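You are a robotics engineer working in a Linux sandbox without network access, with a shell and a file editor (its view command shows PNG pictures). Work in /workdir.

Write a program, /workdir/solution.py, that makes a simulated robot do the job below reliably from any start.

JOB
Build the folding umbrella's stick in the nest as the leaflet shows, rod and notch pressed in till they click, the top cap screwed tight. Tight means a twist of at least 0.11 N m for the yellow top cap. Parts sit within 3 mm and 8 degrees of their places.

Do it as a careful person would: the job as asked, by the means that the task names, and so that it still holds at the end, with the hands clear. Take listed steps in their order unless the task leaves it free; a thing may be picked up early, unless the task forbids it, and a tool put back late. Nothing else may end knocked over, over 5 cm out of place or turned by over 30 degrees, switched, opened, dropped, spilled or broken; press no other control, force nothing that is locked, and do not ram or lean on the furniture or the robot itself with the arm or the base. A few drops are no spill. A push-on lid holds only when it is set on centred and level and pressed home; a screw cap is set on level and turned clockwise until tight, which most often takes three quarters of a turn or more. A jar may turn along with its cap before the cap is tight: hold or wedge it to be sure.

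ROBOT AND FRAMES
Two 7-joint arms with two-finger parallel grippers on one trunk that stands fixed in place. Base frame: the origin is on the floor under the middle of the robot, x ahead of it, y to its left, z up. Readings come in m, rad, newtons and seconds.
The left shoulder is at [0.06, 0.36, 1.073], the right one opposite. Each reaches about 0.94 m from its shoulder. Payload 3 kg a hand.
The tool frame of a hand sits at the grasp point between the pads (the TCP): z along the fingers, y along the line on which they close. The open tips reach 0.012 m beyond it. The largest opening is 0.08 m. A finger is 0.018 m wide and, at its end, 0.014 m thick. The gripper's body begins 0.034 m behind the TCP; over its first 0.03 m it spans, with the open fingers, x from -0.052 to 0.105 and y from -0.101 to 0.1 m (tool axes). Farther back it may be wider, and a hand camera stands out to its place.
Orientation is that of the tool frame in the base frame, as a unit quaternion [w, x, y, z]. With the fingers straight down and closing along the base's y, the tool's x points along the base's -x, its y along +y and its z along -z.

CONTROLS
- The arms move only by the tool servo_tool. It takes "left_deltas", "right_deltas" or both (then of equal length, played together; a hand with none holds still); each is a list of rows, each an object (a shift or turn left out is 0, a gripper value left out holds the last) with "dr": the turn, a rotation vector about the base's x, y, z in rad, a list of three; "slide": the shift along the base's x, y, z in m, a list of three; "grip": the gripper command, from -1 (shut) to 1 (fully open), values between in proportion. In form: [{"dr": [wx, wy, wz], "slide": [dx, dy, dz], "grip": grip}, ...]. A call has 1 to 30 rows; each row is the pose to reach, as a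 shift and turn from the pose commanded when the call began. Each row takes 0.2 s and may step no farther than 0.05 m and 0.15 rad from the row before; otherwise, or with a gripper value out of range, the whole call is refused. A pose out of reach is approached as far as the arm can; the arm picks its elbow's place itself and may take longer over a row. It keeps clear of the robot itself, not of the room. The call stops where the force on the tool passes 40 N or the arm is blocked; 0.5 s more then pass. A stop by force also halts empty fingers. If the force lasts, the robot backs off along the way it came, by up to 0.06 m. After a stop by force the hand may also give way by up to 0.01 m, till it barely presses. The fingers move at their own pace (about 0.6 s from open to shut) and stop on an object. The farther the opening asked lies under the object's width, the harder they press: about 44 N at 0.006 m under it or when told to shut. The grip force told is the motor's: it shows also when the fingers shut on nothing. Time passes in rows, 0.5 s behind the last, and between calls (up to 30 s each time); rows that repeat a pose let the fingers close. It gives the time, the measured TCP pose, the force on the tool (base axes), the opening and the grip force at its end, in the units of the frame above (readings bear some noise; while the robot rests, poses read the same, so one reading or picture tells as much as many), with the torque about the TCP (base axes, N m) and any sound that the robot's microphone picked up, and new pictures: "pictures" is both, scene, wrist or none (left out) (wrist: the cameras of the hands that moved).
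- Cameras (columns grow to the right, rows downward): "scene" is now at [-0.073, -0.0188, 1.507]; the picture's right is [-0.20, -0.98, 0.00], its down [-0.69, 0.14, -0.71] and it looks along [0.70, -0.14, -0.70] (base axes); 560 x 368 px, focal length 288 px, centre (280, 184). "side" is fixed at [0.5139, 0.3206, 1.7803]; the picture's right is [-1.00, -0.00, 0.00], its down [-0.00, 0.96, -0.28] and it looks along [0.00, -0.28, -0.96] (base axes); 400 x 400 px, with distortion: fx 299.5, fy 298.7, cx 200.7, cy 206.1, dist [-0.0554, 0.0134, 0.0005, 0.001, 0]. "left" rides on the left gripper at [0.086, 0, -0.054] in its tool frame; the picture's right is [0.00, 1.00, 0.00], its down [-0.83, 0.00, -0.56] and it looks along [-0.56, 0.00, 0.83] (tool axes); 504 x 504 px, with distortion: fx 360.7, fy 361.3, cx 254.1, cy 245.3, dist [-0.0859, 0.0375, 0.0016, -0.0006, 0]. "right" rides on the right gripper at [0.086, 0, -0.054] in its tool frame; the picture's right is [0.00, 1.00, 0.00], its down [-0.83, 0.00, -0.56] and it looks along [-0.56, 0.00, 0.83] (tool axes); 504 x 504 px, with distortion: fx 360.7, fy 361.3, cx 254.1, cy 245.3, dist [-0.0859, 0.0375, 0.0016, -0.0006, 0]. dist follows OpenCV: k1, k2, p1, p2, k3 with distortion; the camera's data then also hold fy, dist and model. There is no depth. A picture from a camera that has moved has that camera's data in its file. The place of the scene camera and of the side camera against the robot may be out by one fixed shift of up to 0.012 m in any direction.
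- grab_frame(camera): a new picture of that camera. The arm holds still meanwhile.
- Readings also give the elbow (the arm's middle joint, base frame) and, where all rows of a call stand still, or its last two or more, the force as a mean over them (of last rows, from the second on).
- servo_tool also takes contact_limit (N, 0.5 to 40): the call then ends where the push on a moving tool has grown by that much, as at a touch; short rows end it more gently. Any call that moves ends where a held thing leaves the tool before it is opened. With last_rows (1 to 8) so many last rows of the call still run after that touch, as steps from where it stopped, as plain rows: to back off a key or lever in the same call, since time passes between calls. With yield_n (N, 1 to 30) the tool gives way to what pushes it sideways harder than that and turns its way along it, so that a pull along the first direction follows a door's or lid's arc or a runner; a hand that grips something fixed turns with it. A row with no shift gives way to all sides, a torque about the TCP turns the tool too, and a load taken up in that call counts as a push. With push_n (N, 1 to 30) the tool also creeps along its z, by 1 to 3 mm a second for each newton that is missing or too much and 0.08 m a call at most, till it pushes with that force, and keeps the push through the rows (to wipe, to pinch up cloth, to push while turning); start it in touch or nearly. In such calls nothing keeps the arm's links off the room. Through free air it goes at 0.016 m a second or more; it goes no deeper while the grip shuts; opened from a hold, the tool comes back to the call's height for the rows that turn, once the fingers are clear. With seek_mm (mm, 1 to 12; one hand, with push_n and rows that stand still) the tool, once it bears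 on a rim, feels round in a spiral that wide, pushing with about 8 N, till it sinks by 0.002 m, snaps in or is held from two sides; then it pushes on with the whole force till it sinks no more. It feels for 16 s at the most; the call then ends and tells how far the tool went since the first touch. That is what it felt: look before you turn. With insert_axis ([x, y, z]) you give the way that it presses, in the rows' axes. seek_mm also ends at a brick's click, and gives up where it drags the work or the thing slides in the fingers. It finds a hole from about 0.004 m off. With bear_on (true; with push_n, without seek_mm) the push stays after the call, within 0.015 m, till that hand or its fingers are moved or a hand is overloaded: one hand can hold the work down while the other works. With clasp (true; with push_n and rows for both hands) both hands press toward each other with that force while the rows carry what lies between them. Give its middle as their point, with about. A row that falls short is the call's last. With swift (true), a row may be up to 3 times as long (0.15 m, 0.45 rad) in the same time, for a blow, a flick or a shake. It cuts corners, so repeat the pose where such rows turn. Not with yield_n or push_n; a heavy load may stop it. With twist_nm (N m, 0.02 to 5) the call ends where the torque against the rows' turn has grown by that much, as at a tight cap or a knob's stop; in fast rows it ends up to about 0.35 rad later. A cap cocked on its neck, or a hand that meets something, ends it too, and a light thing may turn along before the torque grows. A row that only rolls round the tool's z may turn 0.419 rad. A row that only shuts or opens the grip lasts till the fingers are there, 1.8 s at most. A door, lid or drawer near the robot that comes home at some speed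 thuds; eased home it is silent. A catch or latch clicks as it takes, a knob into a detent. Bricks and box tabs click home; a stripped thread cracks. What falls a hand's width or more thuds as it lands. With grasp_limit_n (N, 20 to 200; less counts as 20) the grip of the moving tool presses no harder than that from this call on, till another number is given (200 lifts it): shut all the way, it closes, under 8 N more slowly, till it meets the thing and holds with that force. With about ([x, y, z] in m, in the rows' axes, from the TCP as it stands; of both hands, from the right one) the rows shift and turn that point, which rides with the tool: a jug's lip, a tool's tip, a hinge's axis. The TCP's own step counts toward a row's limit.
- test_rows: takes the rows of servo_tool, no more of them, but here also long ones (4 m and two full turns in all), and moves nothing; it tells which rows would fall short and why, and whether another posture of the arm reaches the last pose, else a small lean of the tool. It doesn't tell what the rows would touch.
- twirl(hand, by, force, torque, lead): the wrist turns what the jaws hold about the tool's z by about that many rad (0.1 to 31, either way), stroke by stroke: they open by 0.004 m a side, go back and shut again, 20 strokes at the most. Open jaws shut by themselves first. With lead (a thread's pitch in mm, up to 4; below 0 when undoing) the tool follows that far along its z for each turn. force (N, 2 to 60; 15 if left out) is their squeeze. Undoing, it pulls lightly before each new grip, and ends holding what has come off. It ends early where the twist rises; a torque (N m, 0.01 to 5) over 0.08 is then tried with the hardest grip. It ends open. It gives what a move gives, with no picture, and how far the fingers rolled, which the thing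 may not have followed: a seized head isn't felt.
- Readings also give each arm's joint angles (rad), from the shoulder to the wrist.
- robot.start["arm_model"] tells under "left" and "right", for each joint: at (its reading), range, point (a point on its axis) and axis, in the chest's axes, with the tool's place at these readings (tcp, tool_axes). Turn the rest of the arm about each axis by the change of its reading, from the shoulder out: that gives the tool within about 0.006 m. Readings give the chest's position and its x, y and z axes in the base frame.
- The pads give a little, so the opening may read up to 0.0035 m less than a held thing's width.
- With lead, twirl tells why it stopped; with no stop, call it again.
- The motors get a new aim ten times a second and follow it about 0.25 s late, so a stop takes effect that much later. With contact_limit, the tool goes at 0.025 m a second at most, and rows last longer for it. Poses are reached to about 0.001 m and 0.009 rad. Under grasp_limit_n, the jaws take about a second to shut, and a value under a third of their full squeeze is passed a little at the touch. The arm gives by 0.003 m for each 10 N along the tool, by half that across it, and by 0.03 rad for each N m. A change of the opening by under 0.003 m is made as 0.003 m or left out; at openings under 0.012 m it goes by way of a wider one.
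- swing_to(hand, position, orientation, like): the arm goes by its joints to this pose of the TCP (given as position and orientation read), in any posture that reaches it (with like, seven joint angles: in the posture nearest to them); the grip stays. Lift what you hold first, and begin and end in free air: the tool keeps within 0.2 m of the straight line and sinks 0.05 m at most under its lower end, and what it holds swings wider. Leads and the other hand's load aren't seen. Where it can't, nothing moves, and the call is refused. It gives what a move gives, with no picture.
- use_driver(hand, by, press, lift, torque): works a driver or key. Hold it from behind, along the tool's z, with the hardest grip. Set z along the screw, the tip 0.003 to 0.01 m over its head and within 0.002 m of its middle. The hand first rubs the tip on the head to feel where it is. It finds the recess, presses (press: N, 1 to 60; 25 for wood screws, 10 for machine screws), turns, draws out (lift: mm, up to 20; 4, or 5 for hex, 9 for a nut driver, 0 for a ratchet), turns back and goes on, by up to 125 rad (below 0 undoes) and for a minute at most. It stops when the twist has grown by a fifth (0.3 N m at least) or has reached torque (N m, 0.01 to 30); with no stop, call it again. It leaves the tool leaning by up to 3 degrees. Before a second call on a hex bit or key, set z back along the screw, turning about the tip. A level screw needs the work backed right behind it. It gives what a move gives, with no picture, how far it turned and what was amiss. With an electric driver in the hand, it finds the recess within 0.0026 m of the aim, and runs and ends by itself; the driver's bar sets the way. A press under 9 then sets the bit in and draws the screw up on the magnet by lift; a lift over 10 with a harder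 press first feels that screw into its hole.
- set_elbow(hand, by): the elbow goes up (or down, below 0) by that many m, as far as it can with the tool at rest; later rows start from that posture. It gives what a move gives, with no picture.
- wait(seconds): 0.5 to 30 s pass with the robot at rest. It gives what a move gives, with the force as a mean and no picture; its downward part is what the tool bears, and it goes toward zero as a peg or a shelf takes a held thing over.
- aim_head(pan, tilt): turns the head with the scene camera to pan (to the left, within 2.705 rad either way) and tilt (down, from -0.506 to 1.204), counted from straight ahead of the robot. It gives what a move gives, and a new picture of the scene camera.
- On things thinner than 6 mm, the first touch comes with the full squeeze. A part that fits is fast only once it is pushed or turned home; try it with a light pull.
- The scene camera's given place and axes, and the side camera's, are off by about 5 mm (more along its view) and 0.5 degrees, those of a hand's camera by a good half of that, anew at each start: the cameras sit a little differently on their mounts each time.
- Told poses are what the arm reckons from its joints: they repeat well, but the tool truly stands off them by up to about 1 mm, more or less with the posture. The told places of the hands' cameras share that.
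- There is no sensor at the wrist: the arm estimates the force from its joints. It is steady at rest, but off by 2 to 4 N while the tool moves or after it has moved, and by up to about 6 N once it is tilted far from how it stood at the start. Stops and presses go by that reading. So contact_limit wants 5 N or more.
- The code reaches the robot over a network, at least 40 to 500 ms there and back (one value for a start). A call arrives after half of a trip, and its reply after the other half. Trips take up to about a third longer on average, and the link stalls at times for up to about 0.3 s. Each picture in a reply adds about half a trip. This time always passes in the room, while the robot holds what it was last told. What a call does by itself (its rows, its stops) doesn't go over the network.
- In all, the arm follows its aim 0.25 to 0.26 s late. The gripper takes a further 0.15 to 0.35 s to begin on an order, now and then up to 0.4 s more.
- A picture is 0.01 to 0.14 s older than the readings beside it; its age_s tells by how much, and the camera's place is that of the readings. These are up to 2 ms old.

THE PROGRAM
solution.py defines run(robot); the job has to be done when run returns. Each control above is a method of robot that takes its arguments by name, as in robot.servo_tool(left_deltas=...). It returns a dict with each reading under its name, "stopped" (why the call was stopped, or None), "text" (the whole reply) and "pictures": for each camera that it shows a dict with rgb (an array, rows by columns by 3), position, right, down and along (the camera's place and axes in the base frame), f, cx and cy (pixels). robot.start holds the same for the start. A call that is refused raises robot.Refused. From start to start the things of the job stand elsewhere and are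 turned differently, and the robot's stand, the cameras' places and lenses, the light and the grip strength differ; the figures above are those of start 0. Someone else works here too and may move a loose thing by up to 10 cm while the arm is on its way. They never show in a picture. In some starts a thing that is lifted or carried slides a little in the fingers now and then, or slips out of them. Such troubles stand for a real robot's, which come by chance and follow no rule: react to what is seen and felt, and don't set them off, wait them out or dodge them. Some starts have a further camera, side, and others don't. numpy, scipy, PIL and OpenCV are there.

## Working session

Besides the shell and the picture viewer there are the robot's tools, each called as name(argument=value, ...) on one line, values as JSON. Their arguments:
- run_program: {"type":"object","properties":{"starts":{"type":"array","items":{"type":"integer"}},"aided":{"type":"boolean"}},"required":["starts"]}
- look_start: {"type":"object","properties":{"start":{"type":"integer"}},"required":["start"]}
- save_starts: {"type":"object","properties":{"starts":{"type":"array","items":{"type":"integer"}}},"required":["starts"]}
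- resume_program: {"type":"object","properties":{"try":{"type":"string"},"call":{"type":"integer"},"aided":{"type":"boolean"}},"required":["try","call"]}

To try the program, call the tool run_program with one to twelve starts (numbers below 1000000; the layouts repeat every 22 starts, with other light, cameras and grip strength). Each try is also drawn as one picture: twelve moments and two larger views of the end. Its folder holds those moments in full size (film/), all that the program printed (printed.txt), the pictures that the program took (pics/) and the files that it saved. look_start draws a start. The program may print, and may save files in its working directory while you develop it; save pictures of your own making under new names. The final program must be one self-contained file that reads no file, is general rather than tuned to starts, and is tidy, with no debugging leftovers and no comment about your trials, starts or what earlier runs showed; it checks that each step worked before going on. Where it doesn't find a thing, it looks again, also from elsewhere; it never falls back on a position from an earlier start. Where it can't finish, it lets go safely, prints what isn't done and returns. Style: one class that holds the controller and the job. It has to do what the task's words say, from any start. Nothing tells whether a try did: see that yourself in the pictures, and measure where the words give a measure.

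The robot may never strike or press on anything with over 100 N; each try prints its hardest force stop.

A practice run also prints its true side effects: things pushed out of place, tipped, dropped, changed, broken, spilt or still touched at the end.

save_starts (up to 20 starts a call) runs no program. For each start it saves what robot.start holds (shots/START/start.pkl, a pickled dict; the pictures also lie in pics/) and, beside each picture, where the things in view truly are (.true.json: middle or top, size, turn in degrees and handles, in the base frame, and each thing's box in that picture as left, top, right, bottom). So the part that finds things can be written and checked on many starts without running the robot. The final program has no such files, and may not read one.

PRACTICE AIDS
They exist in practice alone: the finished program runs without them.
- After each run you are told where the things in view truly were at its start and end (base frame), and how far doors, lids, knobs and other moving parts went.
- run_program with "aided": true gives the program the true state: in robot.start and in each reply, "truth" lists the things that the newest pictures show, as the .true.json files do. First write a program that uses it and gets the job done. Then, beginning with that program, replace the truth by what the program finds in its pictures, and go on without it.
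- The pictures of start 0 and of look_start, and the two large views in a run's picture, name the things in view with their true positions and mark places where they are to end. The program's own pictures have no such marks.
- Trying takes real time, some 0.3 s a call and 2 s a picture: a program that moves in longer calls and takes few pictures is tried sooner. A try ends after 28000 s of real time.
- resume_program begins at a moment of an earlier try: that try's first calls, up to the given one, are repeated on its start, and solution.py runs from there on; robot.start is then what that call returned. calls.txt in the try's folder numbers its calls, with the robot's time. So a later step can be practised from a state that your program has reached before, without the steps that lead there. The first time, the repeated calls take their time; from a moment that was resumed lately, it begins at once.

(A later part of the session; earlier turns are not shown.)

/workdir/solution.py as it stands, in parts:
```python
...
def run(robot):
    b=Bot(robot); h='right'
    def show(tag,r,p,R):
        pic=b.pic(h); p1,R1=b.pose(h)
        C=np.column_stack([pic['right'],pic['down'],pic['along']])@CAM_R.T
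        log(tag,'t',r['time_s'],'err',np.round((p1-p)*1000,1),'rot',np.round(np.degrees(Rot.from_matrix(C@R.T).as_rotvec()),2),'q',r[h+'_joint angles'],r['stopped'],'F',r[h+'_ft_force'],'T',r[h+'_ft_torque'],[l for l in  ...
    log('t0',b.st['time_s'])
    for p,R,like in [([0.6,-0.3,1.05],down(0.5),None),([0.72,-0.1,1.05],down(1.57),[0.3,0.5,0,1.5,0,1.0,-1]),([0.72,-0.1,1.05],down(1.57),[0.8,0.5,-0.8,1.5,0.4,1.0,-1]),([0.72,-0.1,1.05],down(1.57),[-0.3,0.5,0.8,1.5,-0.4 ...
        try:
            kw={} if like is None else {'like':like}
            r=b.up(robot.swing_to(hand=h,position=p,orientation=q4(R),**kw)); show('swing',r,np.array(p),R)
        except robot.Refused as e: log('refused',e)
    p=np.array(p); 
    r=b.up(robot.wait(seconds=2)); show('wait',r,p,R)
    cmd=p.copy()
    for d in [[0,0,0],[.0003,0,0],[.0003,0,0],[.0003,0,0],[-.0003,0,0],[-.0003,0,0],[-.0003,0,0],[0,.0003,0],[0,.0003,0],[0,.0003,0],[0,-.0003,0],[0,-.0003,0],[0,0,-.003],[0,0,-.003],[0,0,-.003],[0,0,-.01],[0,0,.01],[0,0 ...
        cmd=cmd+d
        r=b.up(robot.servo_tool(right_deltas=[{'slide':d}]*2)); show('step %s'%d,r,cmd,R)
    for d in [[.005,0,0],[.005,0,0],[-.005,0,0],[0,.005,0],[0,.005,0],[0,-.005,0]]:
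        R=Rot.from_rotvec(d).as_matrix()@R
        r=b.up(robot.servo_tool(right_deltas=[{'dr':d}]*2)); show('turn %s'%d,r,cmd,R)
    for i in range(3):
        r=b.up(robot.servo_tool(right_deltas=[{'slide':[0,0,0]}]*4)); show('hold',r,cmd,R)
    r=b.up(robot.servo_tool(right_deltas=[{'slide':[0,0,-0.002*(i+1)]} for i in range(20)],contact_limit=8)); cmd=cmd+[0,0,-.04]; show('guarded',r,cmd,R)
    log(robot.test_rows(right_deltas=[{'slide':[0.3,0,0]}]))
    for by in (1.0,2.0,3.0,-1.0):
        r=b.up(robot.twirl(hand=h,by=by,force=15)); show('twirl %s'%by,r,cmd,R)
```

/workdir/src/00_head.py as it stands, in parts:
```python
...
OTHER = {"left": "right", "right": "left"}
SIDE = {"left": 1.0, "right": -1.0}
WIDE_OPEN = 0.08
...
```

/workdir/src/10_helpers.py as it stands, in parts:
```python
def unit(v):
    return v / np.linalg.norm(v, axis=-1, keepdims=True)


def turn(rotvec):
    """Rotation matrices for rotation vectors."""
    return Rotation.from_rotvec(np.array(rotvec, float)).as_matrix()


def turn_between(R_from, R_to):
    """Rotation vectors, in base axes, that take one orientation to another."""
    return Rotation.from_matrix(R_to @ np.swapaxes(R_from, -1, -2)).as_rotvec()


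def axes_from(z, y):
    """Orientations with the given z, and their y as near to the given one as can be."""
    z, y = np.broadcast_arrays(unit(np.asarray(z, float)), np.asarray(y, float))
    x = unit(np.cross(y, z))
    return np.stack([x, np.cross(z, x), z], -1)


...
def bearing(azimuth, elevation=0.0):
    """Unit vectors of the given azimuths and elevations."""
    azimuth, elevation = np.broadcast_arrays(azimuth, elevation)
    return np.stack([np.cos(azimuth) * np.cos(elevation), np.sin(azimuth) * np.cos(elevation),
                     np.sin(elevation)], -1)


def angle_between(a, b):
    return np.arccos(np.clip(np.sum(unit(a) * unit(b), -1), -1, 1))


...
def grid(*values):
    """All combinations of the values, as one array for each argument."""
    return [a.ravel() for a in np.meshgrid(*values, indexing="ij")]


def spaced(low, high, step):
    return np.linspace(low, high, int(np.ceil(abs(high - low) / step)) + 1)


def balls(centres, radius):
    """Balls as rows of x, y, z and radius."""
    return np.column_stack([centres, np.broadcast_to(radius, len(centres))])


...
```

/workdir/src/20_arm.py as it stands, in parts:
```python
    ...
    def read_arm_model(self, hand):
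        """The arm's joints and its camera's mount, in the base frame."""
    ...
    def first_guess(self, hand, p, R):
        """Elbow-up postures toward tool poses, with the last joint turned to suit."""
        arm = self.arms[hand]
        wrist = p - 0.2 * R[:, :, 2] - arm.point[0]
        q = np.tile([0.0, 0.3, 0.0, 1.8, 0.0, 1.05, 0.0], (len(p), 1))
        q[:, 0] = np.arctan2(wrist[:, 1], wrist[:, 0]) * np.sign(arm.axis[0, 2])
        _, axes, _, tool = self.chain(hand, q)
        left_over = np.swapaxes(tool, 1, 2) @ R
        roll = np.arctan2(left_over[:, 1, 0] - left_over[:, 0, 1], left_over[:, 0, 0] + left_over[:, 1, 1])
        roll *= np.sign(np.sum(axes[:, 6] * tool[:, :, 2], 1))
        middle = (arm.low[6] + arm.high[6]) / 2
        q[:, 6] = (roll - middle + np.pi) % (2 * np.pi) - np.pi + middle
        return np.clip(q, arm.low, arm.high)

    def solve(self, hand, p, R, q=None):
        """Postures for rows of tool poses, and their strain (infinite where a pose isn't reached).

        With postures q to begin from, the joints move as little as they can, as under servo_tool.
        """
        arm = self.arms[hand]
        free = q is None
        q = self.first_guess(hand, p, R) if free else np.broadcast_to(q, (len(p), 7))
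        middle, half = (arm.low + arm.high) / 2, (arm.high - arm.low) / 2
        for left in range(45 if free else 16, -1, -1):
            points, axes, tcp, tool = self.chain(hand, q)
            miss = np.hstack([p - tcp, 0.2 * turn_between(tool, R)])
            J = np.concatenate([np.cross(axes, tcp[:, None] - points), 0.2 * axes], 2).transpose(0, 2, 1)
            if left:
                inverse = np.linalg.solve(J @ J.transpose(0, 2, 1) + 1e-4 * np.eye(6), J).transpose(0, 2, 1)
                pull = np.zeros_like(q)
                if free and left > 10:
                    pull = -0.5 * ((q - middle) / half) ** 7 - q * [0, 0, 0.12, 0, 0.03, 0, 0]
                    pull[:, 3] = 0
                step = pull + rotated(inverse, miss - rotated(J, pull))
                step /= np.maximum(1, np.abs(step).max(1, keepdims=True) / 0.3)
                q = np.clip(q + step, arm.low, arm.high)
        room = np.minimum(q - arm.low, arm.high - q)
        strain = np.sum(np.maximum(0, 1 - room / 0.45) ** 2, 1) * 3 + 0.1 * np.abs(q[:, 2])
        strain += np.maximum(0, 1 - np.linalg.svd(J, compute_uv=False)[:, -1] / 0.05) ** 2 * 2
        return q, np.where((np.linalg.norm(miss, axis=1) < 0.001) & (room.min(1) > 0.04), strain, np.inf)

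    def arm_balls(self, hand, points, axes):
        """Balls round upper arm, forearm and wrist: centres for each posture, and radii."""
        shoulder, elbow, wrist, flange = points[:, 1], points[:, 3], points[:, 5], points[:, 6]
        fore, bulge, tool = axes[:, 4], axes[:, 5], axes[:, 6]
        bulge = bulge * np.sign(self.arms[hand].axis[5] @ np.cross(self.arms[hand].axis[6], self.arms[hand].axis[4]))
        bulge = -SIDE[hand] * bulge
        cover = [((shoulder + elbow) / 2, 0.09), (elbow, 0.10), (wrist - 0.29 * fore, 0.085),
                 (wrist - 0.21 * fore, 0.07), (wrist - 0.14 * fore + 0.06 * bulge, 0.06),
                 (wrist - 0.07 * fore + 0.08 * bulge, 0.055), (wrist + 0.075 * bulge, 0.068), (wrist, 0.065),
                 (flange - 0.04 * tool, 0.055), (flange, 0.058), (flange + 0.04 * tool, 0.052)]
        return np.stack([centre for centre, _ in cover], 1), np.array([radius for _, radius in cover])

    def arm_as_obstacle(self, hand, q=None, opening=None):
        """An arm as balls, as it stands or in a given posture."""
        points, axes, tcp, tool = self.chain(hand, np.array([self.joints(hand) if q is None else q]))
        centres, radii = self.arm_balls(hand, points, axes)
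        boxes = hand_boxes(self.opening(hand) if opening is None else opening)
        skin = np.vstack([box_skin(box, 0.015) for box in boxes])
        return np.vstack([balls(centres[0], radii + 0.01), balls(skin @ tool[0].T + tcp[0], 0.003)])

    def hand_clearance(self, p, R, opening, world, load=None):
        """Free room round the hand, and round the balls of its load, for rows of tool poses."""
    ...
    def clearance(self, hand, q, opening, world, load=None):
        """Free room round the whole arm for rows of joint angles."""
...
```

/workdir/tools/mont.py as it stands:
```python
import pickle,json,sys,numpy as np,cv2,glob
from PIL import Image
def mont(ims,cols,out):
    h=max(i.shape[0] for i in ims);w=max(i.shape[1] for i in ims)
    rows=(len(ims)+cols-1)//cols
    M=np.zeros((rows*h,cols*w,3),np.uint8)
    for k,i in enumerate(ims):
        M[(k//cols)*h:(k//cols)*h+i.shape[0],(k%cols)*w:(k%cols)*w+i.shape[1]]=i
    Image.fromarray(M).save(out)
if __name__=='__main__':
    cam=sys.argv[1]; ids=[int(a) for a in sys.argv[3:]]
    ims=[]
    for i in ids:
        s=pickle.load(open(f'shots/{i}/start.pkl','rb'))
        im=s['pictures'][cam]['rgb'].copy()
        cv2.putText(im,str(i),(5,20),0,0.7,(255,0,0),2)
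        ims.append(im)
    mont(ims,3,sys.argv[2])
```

```bash
cd /workdir && python - <<'E'
import re
s=open('src/20_arm.py').read()
a=s.index("        fore, bulge, tool = axes[:, 4]"); b=s.index("        cover = [")
s=s[:a]+"        fore, bulge, tool = (-SIDE[hand] * axes[:, j] for j in (4, 5, 6))  # the left arm is mirrored\n"+s[b:]
s=s.replace("* np.sign(arm.axis[0, 2])","* -SIDE[hand]")
s=s.replace("""        _, axes, _, tool = self.chain(hand, q)
        left_over = np.swapaxes(tool, 1, 2) @ R
        roll = np.arctan2(left_over[:, 1, 0] - left_over[:, 0, 1], left_over[:, 0, 0] + left_over[:, 1, 1])
        roll *= np.sign(np.sum(axes[:, 6] * tool[:, :, 2], 1))
""","""        rest = np.swapaxes(self.chain(hand, q)[3], 1, 2) @ R
        roll = -SIDE[hand] * np.arctan2(rest[:, 1, 0] - rest[:, 0, 1], rest[:, 0, 0] + rest[:, 1, 1])
""")
open('src/20_arm.py','w').write(s)
E
cat > src/15_class.py <<'E'


class Trouble(Exception):
    """A step did not work out."""


class StickBuilder:
    """The controller of both arms, and the job."""

    def __init__(self, robot):
        self.robot = robot
        self.state = dict(robot.start)
        self.arms = {hand: self.read_arm_model(hand) for hand in OTHER}
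        self.bench = min(self.pose(hand)[0][2] for hand in OTHER) - 0.05
        self.fixtures = np.array([[0.0, 0.0, -1.0, 0.0]])
        self.bodies = {}
        self.held = {hand: None for hand in OTHER}
        self.random = np.random.default_rng(0)

    # ---------------------------------------------------------------- readings

    def call(self, control, **arguments):
        reply = getattr(self.robot, control)(**arguments)
        self.state.update(reply)
        return reply

    def pose(self, hand):
        w, x, y, z = self.state[hand + "_orientation"]
        return np.array(self.state[hand + "_position"]), Rotation.from_quat([x, y, z, w]).as_matrix()

    def joints(self, hand):
        return np.array(self.state[hand + "_joint angles"])

    def opening(self, hand):
        return self.state[hand + "_opening"]

    def force(self, hand):
        return np.array(self.state[hand + "_ft_force"])
E
cat > src/30_move.py <<'E'

    # ---------------------------------------------------------------- moves

    def world(self, hand, without=(), other_arm=True):
        """Balls round all that this hand has to keep clear of."""
        known = [self.body_balls(body) for name, body in self.bodies.items() if name not in without]
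        if other_arm:
            known.append(self.arm_as_obstacle(OTHER[hand]))
        return np.vstack([self.fixtures] + known)

    def load(self, hand):
        """Balls round what the hand holds, in tool axes."""
        return self.held[hand] and self.body_balls(self.held[hand])

    def shift(self, hand, slide=np.zeros(3), twist=np.zeros(3), step=0.02, opening=None, **options):
        """Shifts and turns the tool along a straight line from where it was last sent."""
        count = max(np.linalg.norm(slide) / step, np.linalg.norm(twist) / 0.1)
        count = int(np.clip(np.ceil(count), 1, 29))
        shares = [(i + 1) / count for i in range(count)] + [1.0]
        rows = [{"slide": (share * slide).tolist(), "dr": (share * twist).tolist()} for share in shares]
        if opening is not None:
            rows[0]["grip"] = float(np.clip(2 * opening / WIDE_OPEN - 1, -1, 1))
        return self.call("servo_tool", **{hand + "_deltas": rows}, **options)

    def glide(self, hand, p, R=None, **options):
        """Goes straight to a pose."""
        now, axes = self.pose(hand)
        return self.shift(hand, p - now, np.zeros(3) if R is None else turn_between(axes, R), **options)

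    def set_fingers(self, hand, opening):
        return self.shift(hand, opening=opening)

    def lifted(self, hand, q):
        """A posture and others with the tool higher and higher above it."""
        _, _, tcp, tool = self.chain(hand, q[None])
        rise = np.array([0.04, 0.09, 0.15, 0.22, 0.30])
        inward = unit((self.arms[hand].point[0] - tcp[0]) * [1, 1, 0])
        p = tcp + np.outer(rise, Z) + np.outer(np.maximum(rise - 0.1, 0) * 0.4, inward)
        return [q, *self.solve(hand, p, np.repeat(tool, len(p), 0), q)[0]]

    def route(self, hand, goal):
        """The shortest of some chains of postures that leads to the goal with room to spare."""
        world, load, opening, start = self.world(hand), self.load(hand), self.opening(hand), self.joints(hand)
        ups, downs = self.lifted(hand, start), self.lifted(hand, goal)
        ends = self.clearance(hand, np.array([start, goal]), opening, world, load)
        end_points = self.chain(hand, np.array([start, goal]))[2]
        checked = {}

        def spare(a, b):
            key = a.tobytes() + b.tobytes()
            if key not in checked:
                q = a + np.outer(spaced(0, 1, 0.035 / max(np.abs((b - a) * JOINT_LEVER).max(), 0.035)), b - a)
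                away = cdist(self.chain(hand, q)[2], end_points)
                wanted = np.minimum((ends - 0.002 + 0.12 * away).min(1), 0.025)
                checked[key] = np.min(self.clearance(hand, q, opening, world, load) - wanted)
            return checked[key]

        chains = [[start, up, *middle, down, goal] for middle in ([], [self.rest_posture(hand)])
                  for up in ups for down in downs]
        chains.sort(key=lambda chain: np.linalg.norm(np.diff(chain, axis=0) * JOINT_LEVER, axis=1).sum())
        for slack in (0.0, 0.008):
            for chain in chains:
                legs = [(a, b) for a, b in zip(chain, chain[1:]) if a is not b]
                if all(spare(a, b) >= -slack for a, b in legs):
                    return legs
        raise Trouble(f"the {hand} arm has no clear way")

    def travel(self, hand, goal):
        """Takes the arm to a posture, in swings short enough to stay on the checked way."""
        for a, b in self.route(hand, goal):
            reach = np.abs((b - a) * JOINT_LEVER).max()
            if reach < 0.005:
                continue
            for share in spaced(0, 1, 0.7 / reach)[1:]:
                q = a + share * (b - a)
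                _, _, tcp, tool = self.chain(hand, q[None])
                x, y, z, w = Rotation.from_matrix(tool[0]).as_quat().tolist()
                try:
                    reply = self.call("swing_to", hand=hand, position=tcp[0].tolist(), orientation=[w, x, y, z],
                                      like=q.tolist())
                except self.robot.Refused:
                    reply = self.glide(hand, tcp[0], tool[0], step=0.04)
                if reply["stopped"]:
                    raise Trouble(f"the {hand} arm was stopped: {reply['stopped']}")

    def rest_posture(self, hand):
        p = np.array([[0.40, 0.42 * SIDE[hand], 1.10]])
        return self.solve(hand, p, axes_from(-Z, bearing(np.pi / 2 + 0.6))[None])[0][0]

    def park(self, hand):
        if np.linalg.norm(self.pose(hand)[0] - self.chain(hand, self.rest_posture(hand)[None])[2][0]) > 0.02:
            self.travel(hand, self.rest_posture(hand))

    def aim_camera(self, hand, eyes, target, rolls=12, price=0.0, margin=0.02, world=None):
        """The cheapest clear posture that looks at the target from one of the places, and its cost."""
        arm = self.arms[hand]
        index, roll = grid(np.arange(len(eyes)), np.arange(rolls) * 2 * np.pi / rolls)
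        camera = axes_from((target - eyes)[index], -Z + 0.01 * X) @ turn(np.outer(roll, Z))
        R = camera @ arm.eye_axes.T
        p = eyes[index] - R @ arm.eye
        world = self.world(hand) if world is None else world
        keep = np.flatnonzero((R[:, 2, 2] < 0.1) & (self.hand_clearance(p, R, WIDE_OPEN, world) > margin))
        if not len(keep):
            return None, np.inf
        q, cost = self.solve(hand, p[keep], R[keep])
        cost += np.broadcast_to(price, len(eyes))[index[keep]]
        cost += 0.25 * np.linalg.norm((q - self.joints(hand)) * JOINT_LEVER, axis=1)
        cost[self.clearance(hand, q, WIDE_OPEN, world) < margin] = np.inf
        return q[np.argmin(cost)], cost.min()
E
cat >> src/00_head.py <<'E'
JOINT_LEVER = np.array([1.0, 1.0, 0.8, 0.8, 0.5, 0.5, 0.3])  # how much each joint's turn moves the hand
E
cat > tools/dbg.py <<'E'


import pickle, time
_LOG = open('log.txt', 'w')
def log(*a):
    print(*[np.round(x, 4) if isinstance(x, (np.ndarray, float)) else x for x in a], file=_LOG, flush=True)
E
cat > tools/collect.py <<'E'

class Dev(StickBuilder):
    def snap(self, hand, tag):
        r = self.call('grab_frame', camera=hand)
        self.shots.append(dict(tag=tag, hand=hand, pic=r['pictures'][hand], truth=r.get('truth'),
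                               state={k: v for k, v in self.state.items() if k not in ('pictures', 'truth', 'text', 'arm_model')}))
    def body_balls(self, b): return b
def run(robot):
    b = Dev(robot); b.shots = []; b.bench = 0.99
    T = {t['name']: t for t in robot.start['truth']}
    try:
        for h in OTHER: b.glide(h, b.pose(h)[0] * [1, 1, 0] + [0, 0, 1.09], step=0.04)
        b.park('right')
        for h, ys in (('left', (0.05, 0.25)), ('right', (-0.05, -0.2, -0.35))):
            for k, y in enumerate(ys):
                t0 = time.time()
                q, c = b.aim_camera(h, np.array([[0.56 + 0.1 * (k % 2), y, 1.14]]), np.array([0.68, y * 0.9, 0.72]))
                b.travel(h, q); b.snap(h, 'survey'); log(h, y, c, q, b.joints(h) - q, time.time() - t0)
                T.update({t['name']: t for t in b.state['truth']})
            b.park(h)
        b.bench = 0.72
        lf = np.array(T['stick leaflet']['centre'])
        P = np.column_stack(grid(spaced(-.09, .09, .02), spaced(-.2, .2, .02), spaced(-.12, .125, .02)))
        P = P[(P[:, 0] > -.0965 + (P[:, 2] + .133) / .265 * .134) & (P[:, 0] < .0965 - (P[:, 2] + .133) / .265 * .059)]
        b.fixtures = balls(P + lf, 0.03)
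        for n in ('thin inner rod', 'silver tube', 'black tube'):
            b.bodies[n] = balls(np.array(T[n]['centre']) + np.outer(spaced(-.06, .06, .01), Z), 0.012)
        for n in ('yellow handle', 'blue runner', 'grey notch', 'yellow top cap'):
            c = np.array(T[n]['centre'])
            h = 'left' if c[1] > 0.0 else 'right'
            b.park(OTHER[h]); used = []
            for k in range(3):
                az, el, d = grid(np.radians(np.arange(0, 360, 20)), np.radians([50, 62]), [0.17, 0.22])
                dirs = bearing(az, el)
                price = (d - 0.17) * 10 + sum(4 * np.maximum(0, 1 - angle_between(dirs, u) / 1.0) for u in used)
                t0 = time.time()
                q, cost = b.aim_camera(h, c + dirs * d[:, None], c, price=price)
                t1 = time.time()
                b.travel(h, q); b.snap(h, n); log(h, n, cost, q, b.joints(h) - q, t1 - t0, time.time() - t1)
                used.append(unit(b.shots[-1]['pic']['position'] - c))
    finally:
        pickle.dump(dict(shots=b.shots, start=dict(robot.start), T=T), open('data.pkl', 'wb'))
E
cat src/00_head.py src/10_helpers.py src/15_class.py src/20_arm.py src/30_move.py tools/dbg.py tools/collect.py > solution.py
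python - <<'E'
import pickle,numpy as np,time,os
os.chdir('/tmp'); import sys; sys.path.insert(0,'/workdir')
from solution import *
s=pickle.load(open('/workdir/shots/0/start.pkl','rb'))
b=Dev(Record(start=s)); b.bench=.72
for h in OTHER:
    print(b.chain(h,b.joints(h)[None])[2:], b.rest_posture(h).round(2))
    yaw=np.radians(np.arange(0,360,30)); R=axes_from(-Z,bearing(yaw+np.pi/2))
    for p in ([.72,.03,.85],[.77,.08,.85],[.55,-.1,.75]):
        t=time.time(); q,c=b.solve(h,np.tile(p,(12,1)),R); print(h,p,c.round(2),time.time()-t)
    print(q.round(2))
    t=time.time();q,c=b.aim_camera(h,np.array([[.6,SIDE[h]*.1,1.14]]),np.array([.68,SIDE[h]*.1,.72]));print(q.round(2),c,time.time()-t)
    t=time.time();print(len(b.route(h,q)),time.time()-t)
E
```

```text
(array([[0.48077108, 0.05960023, 0.96777818]]), array([[[-0.99999723,  0.00148987, -0.00182136],
        [ 0.00148794,  0.99999833,  0.0010632 ],
        [ 0.00182294,  0.00106049, -0.99999778]]])) [-0.18 -0.67  0.    2.61  0.    1.19  0.42]
left [0.72, 0.03, 0.85] [0.   0.   0.02 0.33 0.74 0.03 0.01 0.   0.   0.   0.   0.  ] 0.05869936943054199
left [0.77, 0.08, 0.85] [0.   0.   0.02 0.23 1.6  0.03 0.01 0.   0.   0.   0.   0.  ] 0.058014631271362305
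left [0.55, -0.1, 0.75] [0.   0.01 0.04 0.76 0.04 0.02 0.   0.   0.   0.   0.   0.  ] 0.058589935302734375
[[ 0.77  0.85 -0.02  1.67  0.03  0.63  0.74]
 [ 0.88  0.86 -0.13  1.66  0.17  0.63  1.18]
 [ 1.11  0.91 -0.39  1.64  0.49  0.69  1.51]
 [ 1.37  1.06 -0.73  1.61  0.89  0.84  1.84]
 [ 0.36  0.92  0.43  1.64 -0.54  0.7  -3.12]
 [ 0.61  0.86  0.16  1.66 -0.2   0.64 -2.79]
 [ 0.73  0.85  0.03  1.67 -0.04  0.63 -2.37]
 [ 0.75  0.85  0.    1.67 -0.    0.63 -1.86]
 [ 0.75  0.85  0.    1.67 -0.    0.63 -1.34]
 [ 0.75  0.85  0.    1.67 -0.    0.63 -0.82]
 [ 0.75  0.85  0.    1.67 -0.    0.63 -0.29]
 [ 0.75  0.85 -0.    1.67  0.    0.63  0.23]]
[0.26 0.06 0.02 2.15 0.82 0.75 1.23] 0.13267376664456704 0.0682210922241211
1 0.09718990325927734
(array([[ 0.48281053, -0.44374592,  0.97511391]]), array([[[-9.99998801e-01, -1.42795163e-03,  5.99839521e-04],
        [-1.42794913e-03,  9.99998980e-01,  4.59558955e-06],
        [-5.99845472e-04,  3.73904372e-06, -9.99999820e-01]]])) [-0.17 -0.67 -0.    2.62  0.    1.19 -0.77]
right [0.72, 0.03, 0.85] [0.   0.   0.   0.   0.   0.   0.   0.02 0.74 0.84 0.02 0.01] 0.0581202507019043
right [0.77, 0.08, 0.85] [inf inf inf inf inf inf inf inf inf inf inf inf] 0.0580596923828125
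right [0.55, -0.1, 0.75] [0.   0.   0.   0.   0.   0.   0.01 0.03 0.06 0.05 0.02 0.01] 0.05858016014099121
[[ 0.5   0.61 -0.01  2.15  0.01  0.38  0.48]
 [ 0.49  0.61 -0.    2.15  0.    0.38 -0.04]
 [ 0.49  0.61 -0.    2.15 -0.    0.38 -0.56]
 [ 0.49  0.61 -0.    2.15 -0.    0.38 -1.08]
 [ 0.49  0.61  0.    2.15 -0.    0.38 -1.61]
 [ 0.48  0.61  0.01  2.15 -0.01  0.38 -2.12]
 [ 0.4   0.61  0.08  2.15 -0.12  0.38 -2.57]
 [ 0.18  0.64  0.27  2.14 -0.41  0.41 -2.89]
 [-0.13  0.74  0.56  2.1  -0.79  0.52 -3.17]
 [ 1.06  0.72 -0.52  2.11  0.74  0.5   1.56]
 [ 0.76  0.63 -0.24  2.14  0.36  0.4   1.28]
 [ 0.56  0.61 -0.06  2.15  0.1   0.38  0.94]]
[0.27 0.07 0.02 2.15 0.82 0.75 1.23] 0.22149679288623056 0.06085324287414551
1 0.05939221382141113
```

```bash
cd /workdir && sed -i 's/np.array(\[\[0.40, 0.42 \* SIDE\[hand\], 1.10\]\])/np.array([[0.44, 0.42 * SIDE[hand], 1.10]])/' src/30_move.py && cat src/00_head.py src/10_helpers.py src/15_class.py src/20_arm.py src/30_move.py tools/dbg.py tools/collect.py > solution.py
```

```text
(no output)
```

run_program(starts=[1,2,4], aided=true)

```text
start 1: the program ran to its end; ended at 105 s after 62 calls; force stops 0; side effects: none; picture: runs/014_start1/film.png
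truly, at the start (base frame, m): yellow handle middle [0.748, -0.179, 0.743], turned -107.0 degrees; silver tube middle [0.78, 0.03, 0.784], turned -90.0 degrees; black tube middle [0.78, -0.03, 0.787], turned -90.0 degrees; blue runner middle [0.848, -0.112, 0.733], turned -89.0 degrees; white rosette middle [0.702, -0.03, 0.744], turned -90.0 degrees; thin inner rod middle [0.78, 0.09, 0.792], turned -90.0 degrees; grey notch middle [0.64, 0.113, 0.735], turned 45.0 degrees; yellow top cap middle [0.853, -0.019, 0.728], turned 153.0 degrees; stick leaflet middle [0.745, 0.527, 0.853], turned -89.0 degrees; handle nest middle [0.77, 0.23, 0.736], turned -90.0 degrees; stick parts board middle [0.74, 0.0, 0.737], turned -90.0 degrees; stretcher middle [0.878, 0.389, 0.721], turned to 0.0 degrees (shut 0.0, open 165.0); stretcher middle [0.896, 0.385, 0.721], turned to 0.0 degrees (shut 0.0, open 165.0); stretcher middle [0.912, 0.381, 0.721], turned to 0.0 degrees (shut 0.0, open 165.0); handle of the blue end nippers middle [0.904, -0.043, 0.725], turned to 15.0 degrees (shut 0.0, open 15.0); stretcher middle [0.93, 0.389, 0.721], turned to 0.0 degrees (shut 0.0, open 165.0)
truly, at the end (base frame, m): yellow handle middle [0.748, -0.179, 0.743], turned -107.0 degrees; silver tube middle [0.78, 0.03, 0.784], turned -90.0 degrees; black tube middle [0.78, -0.03, 0.787], turned -90.0 degrees; blue runner middle [0.848, -0.112, 0.733], turned -89.0 degrees; white rosette middle [0.702, -0.03, 0.744], turned -90.0 degrees; thin inner rod middle [0.78, 0.09, 0.792], turned -90.0 degrees; grey notch middle [0.64, 0.113, 0.735], turned 45.0 degrees; yellow top cap middle [0.853, -0.019, 0.728], turned 153.0 degrees; stick parts board middle [0.74, 0.0, 0.737], turned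 -90.0 degrees; handle of the blue end nippers middle [0.904, -0.043, 0.725], turned to 15.0 degrees (shut 0.0, open 15.0); blue end nippers middle [0.922, -0.05, 0.725], turned -118.0 degrees; spare end of the long tie wire middle [0.877, 0.054, 0.72], turned to 0.0 degrees (shut -130.0, open 130.0); spare end of the long tie wire middle [0.877, 0.071, 0.72], turned to 0.0 degrees (shut -130.0, open 130.0); spare end of the long tie wire middle [0.877, 0.089, 0.72], turned -89.0 degrees; spare end of the long tie wire middle [0.897, 0.089, 0.72], turned -89.0 degrees; spare end of the long tie wire middle [0.917, 0.089, 0.72], turned -89.0 degrees
truly, parts that move: stretcher turns from 0 (shut) to 165 (open) degrees: 0 at the start, 0 to 0 on the way, 0 at the end; stretcher turns from 0 (shut) to 165 (open) degrees: 0 at the start, 0 to 0 on the way, 0 at the end; stretcher turns from 0 (shut) to 165 (open) degrees: 0 at the start, 0 to 0 on the way, 0 at the end; handle of the blue end nippers turns from 0 (shut) to 15 (open) degrees: 15 at the start, 15 to 15 on the way, 15 at the end; stretcher turns from 0 (shut) to 165 (open) degrees: 0 at the start, 0 to 0 on the way, 0 at the end; desk fan vanes turns from 0 (shut) to 180 (open) degrees: 0 at the start, 0 to 0 on the way, 0 at the end; stretcher turns from 0 (shut) to 165 (open) degrees: 0 at the start, 0 to 0 on the way, 0 at the end; spare end of the long tie wire turns from -130 (shut) to 130 (open) degrees: 0 at the start, 0 to 0 on the way, 0 at the end

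start 2: the program ran to its end; ended at 94 s after 63 calls; force stops 0; side effects: none; picture: runs/014_start2/film.png
truly, at the start (base frame, m): yellow handle middle [0.759, -0.063, 0.736], turned -88.0 degrees; silver tube middle [0.68, -0.12, 0.784], turned -90.0 degrees; black tube middle [0.68, -0.18, 0.787], turned -90.0 degrees; blue runner middle [0.573, -0.008, 0.738], turned 60.0 degrees; white rosette middle [0.602, -0.18, 0.744], turned -90.0 degrees; thin inner rod middle [0.68, -0.06, 0.792], turned -90.0 degrees; grey notch middle [0.748, -0.189, 0.735], turned 30.0 degrees; yellow top cap middle [0.54, -0.137, 0.728], turned -70.0 degrees; stick leaflet middle [0.635, 0.371, 0.853], turned -90.0 degrees; handle nest middle [0.67, 0.08, 0.736], turned -90.0 degrees; stretcher middle [0.778, 0.239, 0.721], turned to 0.0 degrees (shut 0.0, open 165.0); stretcher middle [0.796, 0.235, 0.721], turned to 0.0 degrees (shut 0.0, open 165.0); stretcher middle [0.812, 0.231, 0.721], turned to 0.0 degrees (shut 0.0, open 165.0); stick parts board middle [0.64, -0.15, 0.737], turned -90.0 degrees; stretcher middle [0.83, 0.239, 0.721], turned to 0.0 degrees (shut 0.0, open 165.0)
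truly, at the end (base frame, m): yellow handle middle [0.759, -0.063, 0.736], turned -88.0 degrees; silver tube middle [0.68, -0.12, 0.784], turned -90.0 degrees; black tube middle [0.68, -0.18, 0.787], turned -90.0 degrees; blue runner middle [0.573, -0.008, 0.738], turned 60.0 degrees; white rosette middle [0.602, -0.18, 0.744], turned -90.0 degrees; thin inner rod middle [0.68, -0.06, 0.792], turned -90.0 degrees; grey notch middle [0.791, -0.124, 0.735], turned 30.0 degrees; yellow top cap middle [0.54, -0.137, 0.728], turned -70.0 degrees; stick parts board middle [0.64, -0.15, 0.737], turned -90.0 degrees; handle of the blue end nippers middle [0.804, -0.193, 0.725], turned to 15.0 degrees (shut 0.0, open 15.0); blue end nippers middle [0.822, -0.2, 0.725], turned -118.0 degrees; handle nest middle [0.67, 0.08, 0.736], turned -90.0 degrees; single notch middle [0.855, -0.02, 0.726], turned -60.0 degrees; single notch middle [0.855, 0.025, 0.726], turned -75.0 degrees; stick leaflet middle [0.635, 0.371, 0.853], turned -90.0 degrees; single runner middle [0.9, -0.02, 0.742], turned -50.0 degrees
truly, parts that move: stretcher turns from 0 (shut) to 165 (open) degrees: 0 at the start, 0 to 0 on the way, 0 at the end; stretcher turns from 0 (shut) to 165 (open) degrees: 0 at the start, 0 to 0 on the way, 0 at the end; stretcher turns from 0 (shut) to 165 (open) degrees: 0 at the start, 0 to 0 on the way, 0 at the end; stretcher turns from 0 (shut) to 165 (open) degrees: 0 at the start, 0 to 0 on the way, 0 at the end; stretcher turns from 0 (shut) to 165 (open) degrees: 0 at the start, 0 to 0 on the way, 0 at the end; handle of the blue end nippers turns from 0 (shut) to 15 (open) degrees: 15 at the start, 15 to 15 on the way, 15 at the end; spare end of the long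 tie wire turns from -130 (shut) to 130 (open) degrees: 0 at the start, 0 to 0 on the way, 0 at the end; spare end of the long tie wire turns from -130 (shut) to 130 (open) degrees: -0 at the start, -0 to -0 on the way, -0 at the end

start 4: the program ran to its end; ended at 103 s after 62 calls; force stops 0; side effects: none; picture: runs/014_start4/film.png
truly, at the start (base frame, m): yellow handle middle [0.794, -0.01, 0.743], turned -28.0 degrees; silver tube middle [0.723, -0.011, 0.784], turned -89.0 degrees; black tube middle [0.724, -0.071, 0.787], turned -89.0 degrees; blue runner middle [0.663, -0.185, 0.733], turned 91.0 degrees; white rosette middle [0.646, -0.072, 0.744], turned -89.0 degrees; thin inner rod middle [0.722, 0.049, 0.792], turned -89.0 degrees; grey notch middle [0.641, 0.118, 0.732], turned 109.0 degrees; yellow top cap middle [0.567, -0.045, 0.728], turned -26.0 degrees; handle nest middle [0.72, 0.18, 0.736], turned -90.0 degrees; stick parts board middle [0.683, -0.041, 0.737], turned -89.0 degrees; stick leaflet middle [0.681, 0.5, 0.853], turned -88.0 degrees; handle of the blue end nippers middle [0.854, -0.093, 0.725], turned to 15.0 degrees (shut 0.0, open 15.0); blue end nippers middle [0.872, -0.1, 0.725], turned -118.0 degrees; stretcher middle [0.828, 0.339, 0.721], turned to 0.0 degrees (shut 0.0, open 165.0); stretcher middle [0.846, 0.335, 0.721], turned to 0.0 degrees (shut 0.0, open 165.0); stretcher middle [0.862, 0.331, 0.721], turned to 0.0 degrees (shut 0.0, open 165.0)
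truly, at the end (base frame, m): yellow handle middle [0.794, -0.01, 0.743], turned -28.0 degrees; silver tube middle [0.723, -0.011, 0.784], turned -89.0 degrees; black tube middle [0.724, -0.071, 0.787], turned -89.0 degrees; blue runner middle [0.663, -0.185, 0.733], turned 91.0 degrees; white rosette middle [0.646, -0.072, 0.744], turned -89.0 degrees; thin inner rod middle [0.722, 0.049, 0.792], turned -89.0 degrees; grey notch middle [0.641, 0.118, 0.732], turned 109.0 degrees; yellow top cap middle [0.581, -0.018, 0.728], turned -28.0 degrees; stick parts board middle [0.683, -0.041, 0.737], turned -89.0 degrees; handle nest middle [0.72, 0.18, 0.736], turned -90.0 degrees; handle of the blue end nippers middle [0.854, -0.093, 0.725], turned to 15.0 degrees (shut 0.0, open 15.0); spare end of the long tie wire middle [0.826, 0.136, 0.72], turned 91.0 degrees; spare end of the long tie wire middle [0.825, 0.154, 0.72], turned to 0.0 degrees (shut -130.0, open 130.0); blue end nippers middle [0.872, -0.1, 0.725], turned -118.0 degrees; spare end of the long tie wire middle [0.846, 0.136, 0.72], turned 91.0 degrees; spare end of the long tie wire middle [0.825, 0.171, 0.72], turned to 0.0 degrees (shut -130.0, open 130.0)
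truly, parts that move: handle of the blue end nippers turns from 0 (shut) to 15 (open) degrees: 15 at the start, 15 to 15 on the way, 15 at the end; stretcher turns from 0 (shut) to 165 (open) degrees: 0 at the start, 0 to 0 on the way, 0 at the end; stretcher turns from 0 (shut) to 165 (open) degrees: 0 at the start, 0 to 0 on the way, 0 at the end; stretcher turns from 0 (shut) to 165 (open) degrees: 0 at the start, 0 to 0 on the way, 0 at the end; stretcher turns from 0 (shut) to 165 (open) degrees: 0 at the start, 0 to 0 on the way, 0 at the end; stretcher turns from 0 (shut) to 165 (open) degrees: 0 at the start, 0 to 0 on the way, 0 at the end; spare end of the long tie wire turns from -130 (shut) to 130 (open) degrees: 0 at the start, 0 to 0 on the way, 0 at the end; spare end of the long tie wire turns from -130 (shut) to 130 (open) degrees: 0 at the start, 0 to 0 on the way, 0 at the end
```

```bash
cd /workdir && cat runs/014_start1/log.txt | cut -c1-200
```

```text
left 0.05 0.1383 [0.3229 0.1644 0.0269 1.9542 0.6    0.9938 0.9546] [-0.0119 -0.0004  0.0131  0.0008 -0.001  -0.0008  0.0014] 1.7586
left 0.25 0.101 [-0.0653  0.2017  0.0236  1.9456  0.7556  1.0913  1.1604] [ 0.0073  0.0003 -0.0096 -0.0016 -0.0016  0.0047  0.0016] 1.5026
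right -0.05 0.281 [0.396  0.0162 0.0191 2.236  0.8918 0.6014 1.1722] [-0.112  -0.0002  0.1139  0.003   0.0022 -0.0064  0.0008] 2.3141
right -0.2 0.08 [1.8990e-01 1.8800e-02 1.4000e-03 2.2609e+00 9.3790e-01 5.1460e-01
 1.6697e+00] [-0.0189  0.0002  0.0176 -0.0009 -0.0039  0.0004  0.0023] 1.6455
right -0.35 0.1323 [-0.0577 -0.2417 -0.0342  2.5672  1.3701  0.5552  1.0454] [ 0.0207 -0.0023 -0.0218  0.0018 -0.0051 -0.0032 -0.0004] 1.6797
right yellow handle 0.3617 [ 0.2103  0.6609  0.034   1.9207  0.0605  0.2256 -1.6557] [ 0.0077 -0.0009 -0.006   0.0013  0.0055 -0.0026 -0.0023] 1.0689 2.2015
right yellow handle 0.131 [ 0.3134  0.7478  0.0067  1.6555 -0.4468  0.6395 -2.7127] [-0.0354  0.0012  0.0423 -0.0025 -0.0502  0.0115  0.0297] 0.9098 2.0772
right yellow handle 0.2624 [ 0.3103  0.7289 -0.0361  1.6726 -0.0538  0.6572  0.6767] [ 0.0227 -0.0009 -0.0269  0.0014  0.0308  0.0008 -0.0187] 0.68 3.1853
right blue runner 0.1098 [0.2701 0.9874 0.0257 1.3085 0.2189 0.5526 0.8843] [ 0.0039 -0.0014 -0.0047  0.0005  0.0101  0.0004 -0.0063] 0.6804 2.0149
right blue runner 0.1858 [ 0.2855  0.982   0.0084  1.3339  0.0195  0.4893 -1.5594] [-0.0185 -0.001   0.0226  0.0011 -0.0355 -0.0003  0.0184] 0.5896 3.5719
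right blue runner 1.1924 [ 0.0793  1.1553  0.2966  0.994  -0.0587  0.8259 -3.0398] [-0.0203  0.0087  0.0364 -0.006  -0.0463  0.0071  0.0188] 0.6942 2.0759
left grey notch 0.3305 [ 0.4109  0.5404 -0.0052  2.0473 -0.0147  0.4535  0.0676] [-0.0039 -0.0014  0.0052  0.0017 -0.0113  0.0005  0.0054] 1.01 2.44
left grey notch 0.1564 [ 0.4504  0.5809 -0.0368  1.95   -0.1394  0.5605 -1.917 ] [-0.0124  0.0001  0.0138 -0.     -0.0086 -0.0005  0.006 ] 0.661 2.2976
left grey notch 0.1328 [ 0.3448  0.5866  0.1394  1.9686 -0.7524  0.577  -3.0098] [-0.0078 -0.0006  0.0076  0.0004 -0.0046  0.004  -0.0022] 0.5838 1.7744
right yellow top cap 0.592 [0.0942 1.2402 0.2467 1.0074 0.9598 0.7883 0.7098] [-0.0102 -0.0032  0.0173  0.0066 -0.0248 -0.0043  0.0092] 0.4486 2.9257
right yellow top cap 1.8008 [-0.0057  1.1472  0.4541  1.1128  0.1894  0.5619 -3.0007] [-0.0273  0.0118  0.0429  0.0042 -0.0654 -0.0049  0.0267] 0.404 4.9108
right yellow top cap 3.6847 [0.1641 0.9831 0.1914 1.2783 0.6283 0.6876 0.303 ] [ 0.0119 -0.0021 -0.0184 -0.0003  0.0257  0.0054 -0.012 ] 0.5808 3.4947
```

```bash
cd /workdir && cat > tools/data.py <<'E'
import pickle,glob,sys,re,numpy as np,cv2
sys.path.insert(0,'/workdir/tools')
from mont import mont
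def load(start):
    f=sorted(glob.glob(f'/workdir/runs/*_start{start}/data.pkl'))[-1]
    return pickle.load(open(f,'rb'))
def starts():
    return sorted({int(re.search(r'start(\d+)/',f).group(1)) for f in glob.glob('/workdir/runs/*/data.pkl')})
E
python - <<'E'
import sys; sys.path.insert(0,'/workdir/tools')
from data import *
from scipy.spatial.transform import Rotation as Rot
d=load(1)
mont([s['pic']['rgb'] for s in d['shots'][:5]]+[load(2)['shots'][0]['pic']['rgb']],3,'/workdir/v/r1.png')
for s in d['shots']:
    h=s['hand'];st=s['state'];q=st[h+'_orientation'];R=Rot.from_quat(q[1:]+q[:1]).as_matrix();p=s['pic']
    print(h,np.round((p['position']-st[h+'_position'])@R*1000,1),np.round(p['along']@R,4),np.round(p['right']@R,4))
E
```

```text
left [ 86.1   0.9 -53.7] [-5.611e-01  3.000e-04  8.278e-01] [-0.0013  0.9999 -0.0012]
left [ 85.    1.4 -54. ] [-5.618e-01 -4.000e-04  8.273e-01] [-0.0036  0.9999 -0.0021]
right [ 87.3  -0.5 -54.3] [-0.5633 -0.0014  0.8262] [-1.3e-03  1.0e+00  8.0e-04]
right [ 86.8  -1.2 -54.2] [-5.631e-01  5.000e-04  8.263e-01] [ 4.e-04  1.e+00 -4.e-04]
right [ 86.7  -0.9 -54.3] [-5.639e-01  3.000e-04  8.259e-01] [-7.000e-04  9.999e-01 -8.000e-04]
right [ 85.5   0.6 -54.5] [-0.5612 -0.0023  0.8277] [-0.0022  1.      0.0012]
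right [ 85.9  -0.8 -54.5] [-5.632e-01  3.000e-04  8.263e-01] [-0.0012  1.     -0.0012]
right [ 87.    0.6 -54.4] [-0.5628 -0.0012  0.8266] [-1.3e-03  1.0e+00  7.0e-04]
right [ 87.    0.  -53.9] [-5.626e-01 -6.000e-04  8.267e-01] [-2.1e-03  1.0e+00 -7.0e-04]
right [ 85.5   0.6 -53.6] [-0.5612  0.0019  0.8277] [ 1.0000e-04  1.0001e+00 -2.1000e-03]
right [ 85.6  -0.4 -54.6] [-5.620e-01 -7.000e-04  8.272e-01] [-5.e-04  1.e+00  5.e-04]
left [ 87.9   0.8 -52.7] [-0.563  -0.0009  0.8264] [-2.e-04  1.e+00  8.e-04]
left [ 85.7  -1.2 -53.1] [-5.636e-01 -5.000e-04  8.261e-01] [-1.2e-03  1.0e+00 -3.0e-04]
left [ 84.9   0.7 -53.1] [-5.621e-01 -6.000e-04  8.270e-01] [1.e-04 1.e+00 8.e-04]
right [ 86.6  -0.8 -53.7] [-0.5626  0.001   0.8267] [-0.      1.     -0.0011]
right [ 85.8  -0.4 -53.8] [-0.5618 -0.001   0.8273] [-2.7e-03  1.0e+00 -6.0e-04]
right [ 86.7   0.3 -53.7] [-0.5636 -0.0014  0.8261] [-1.000e-04  9.999e-01  1.800e-03]
```

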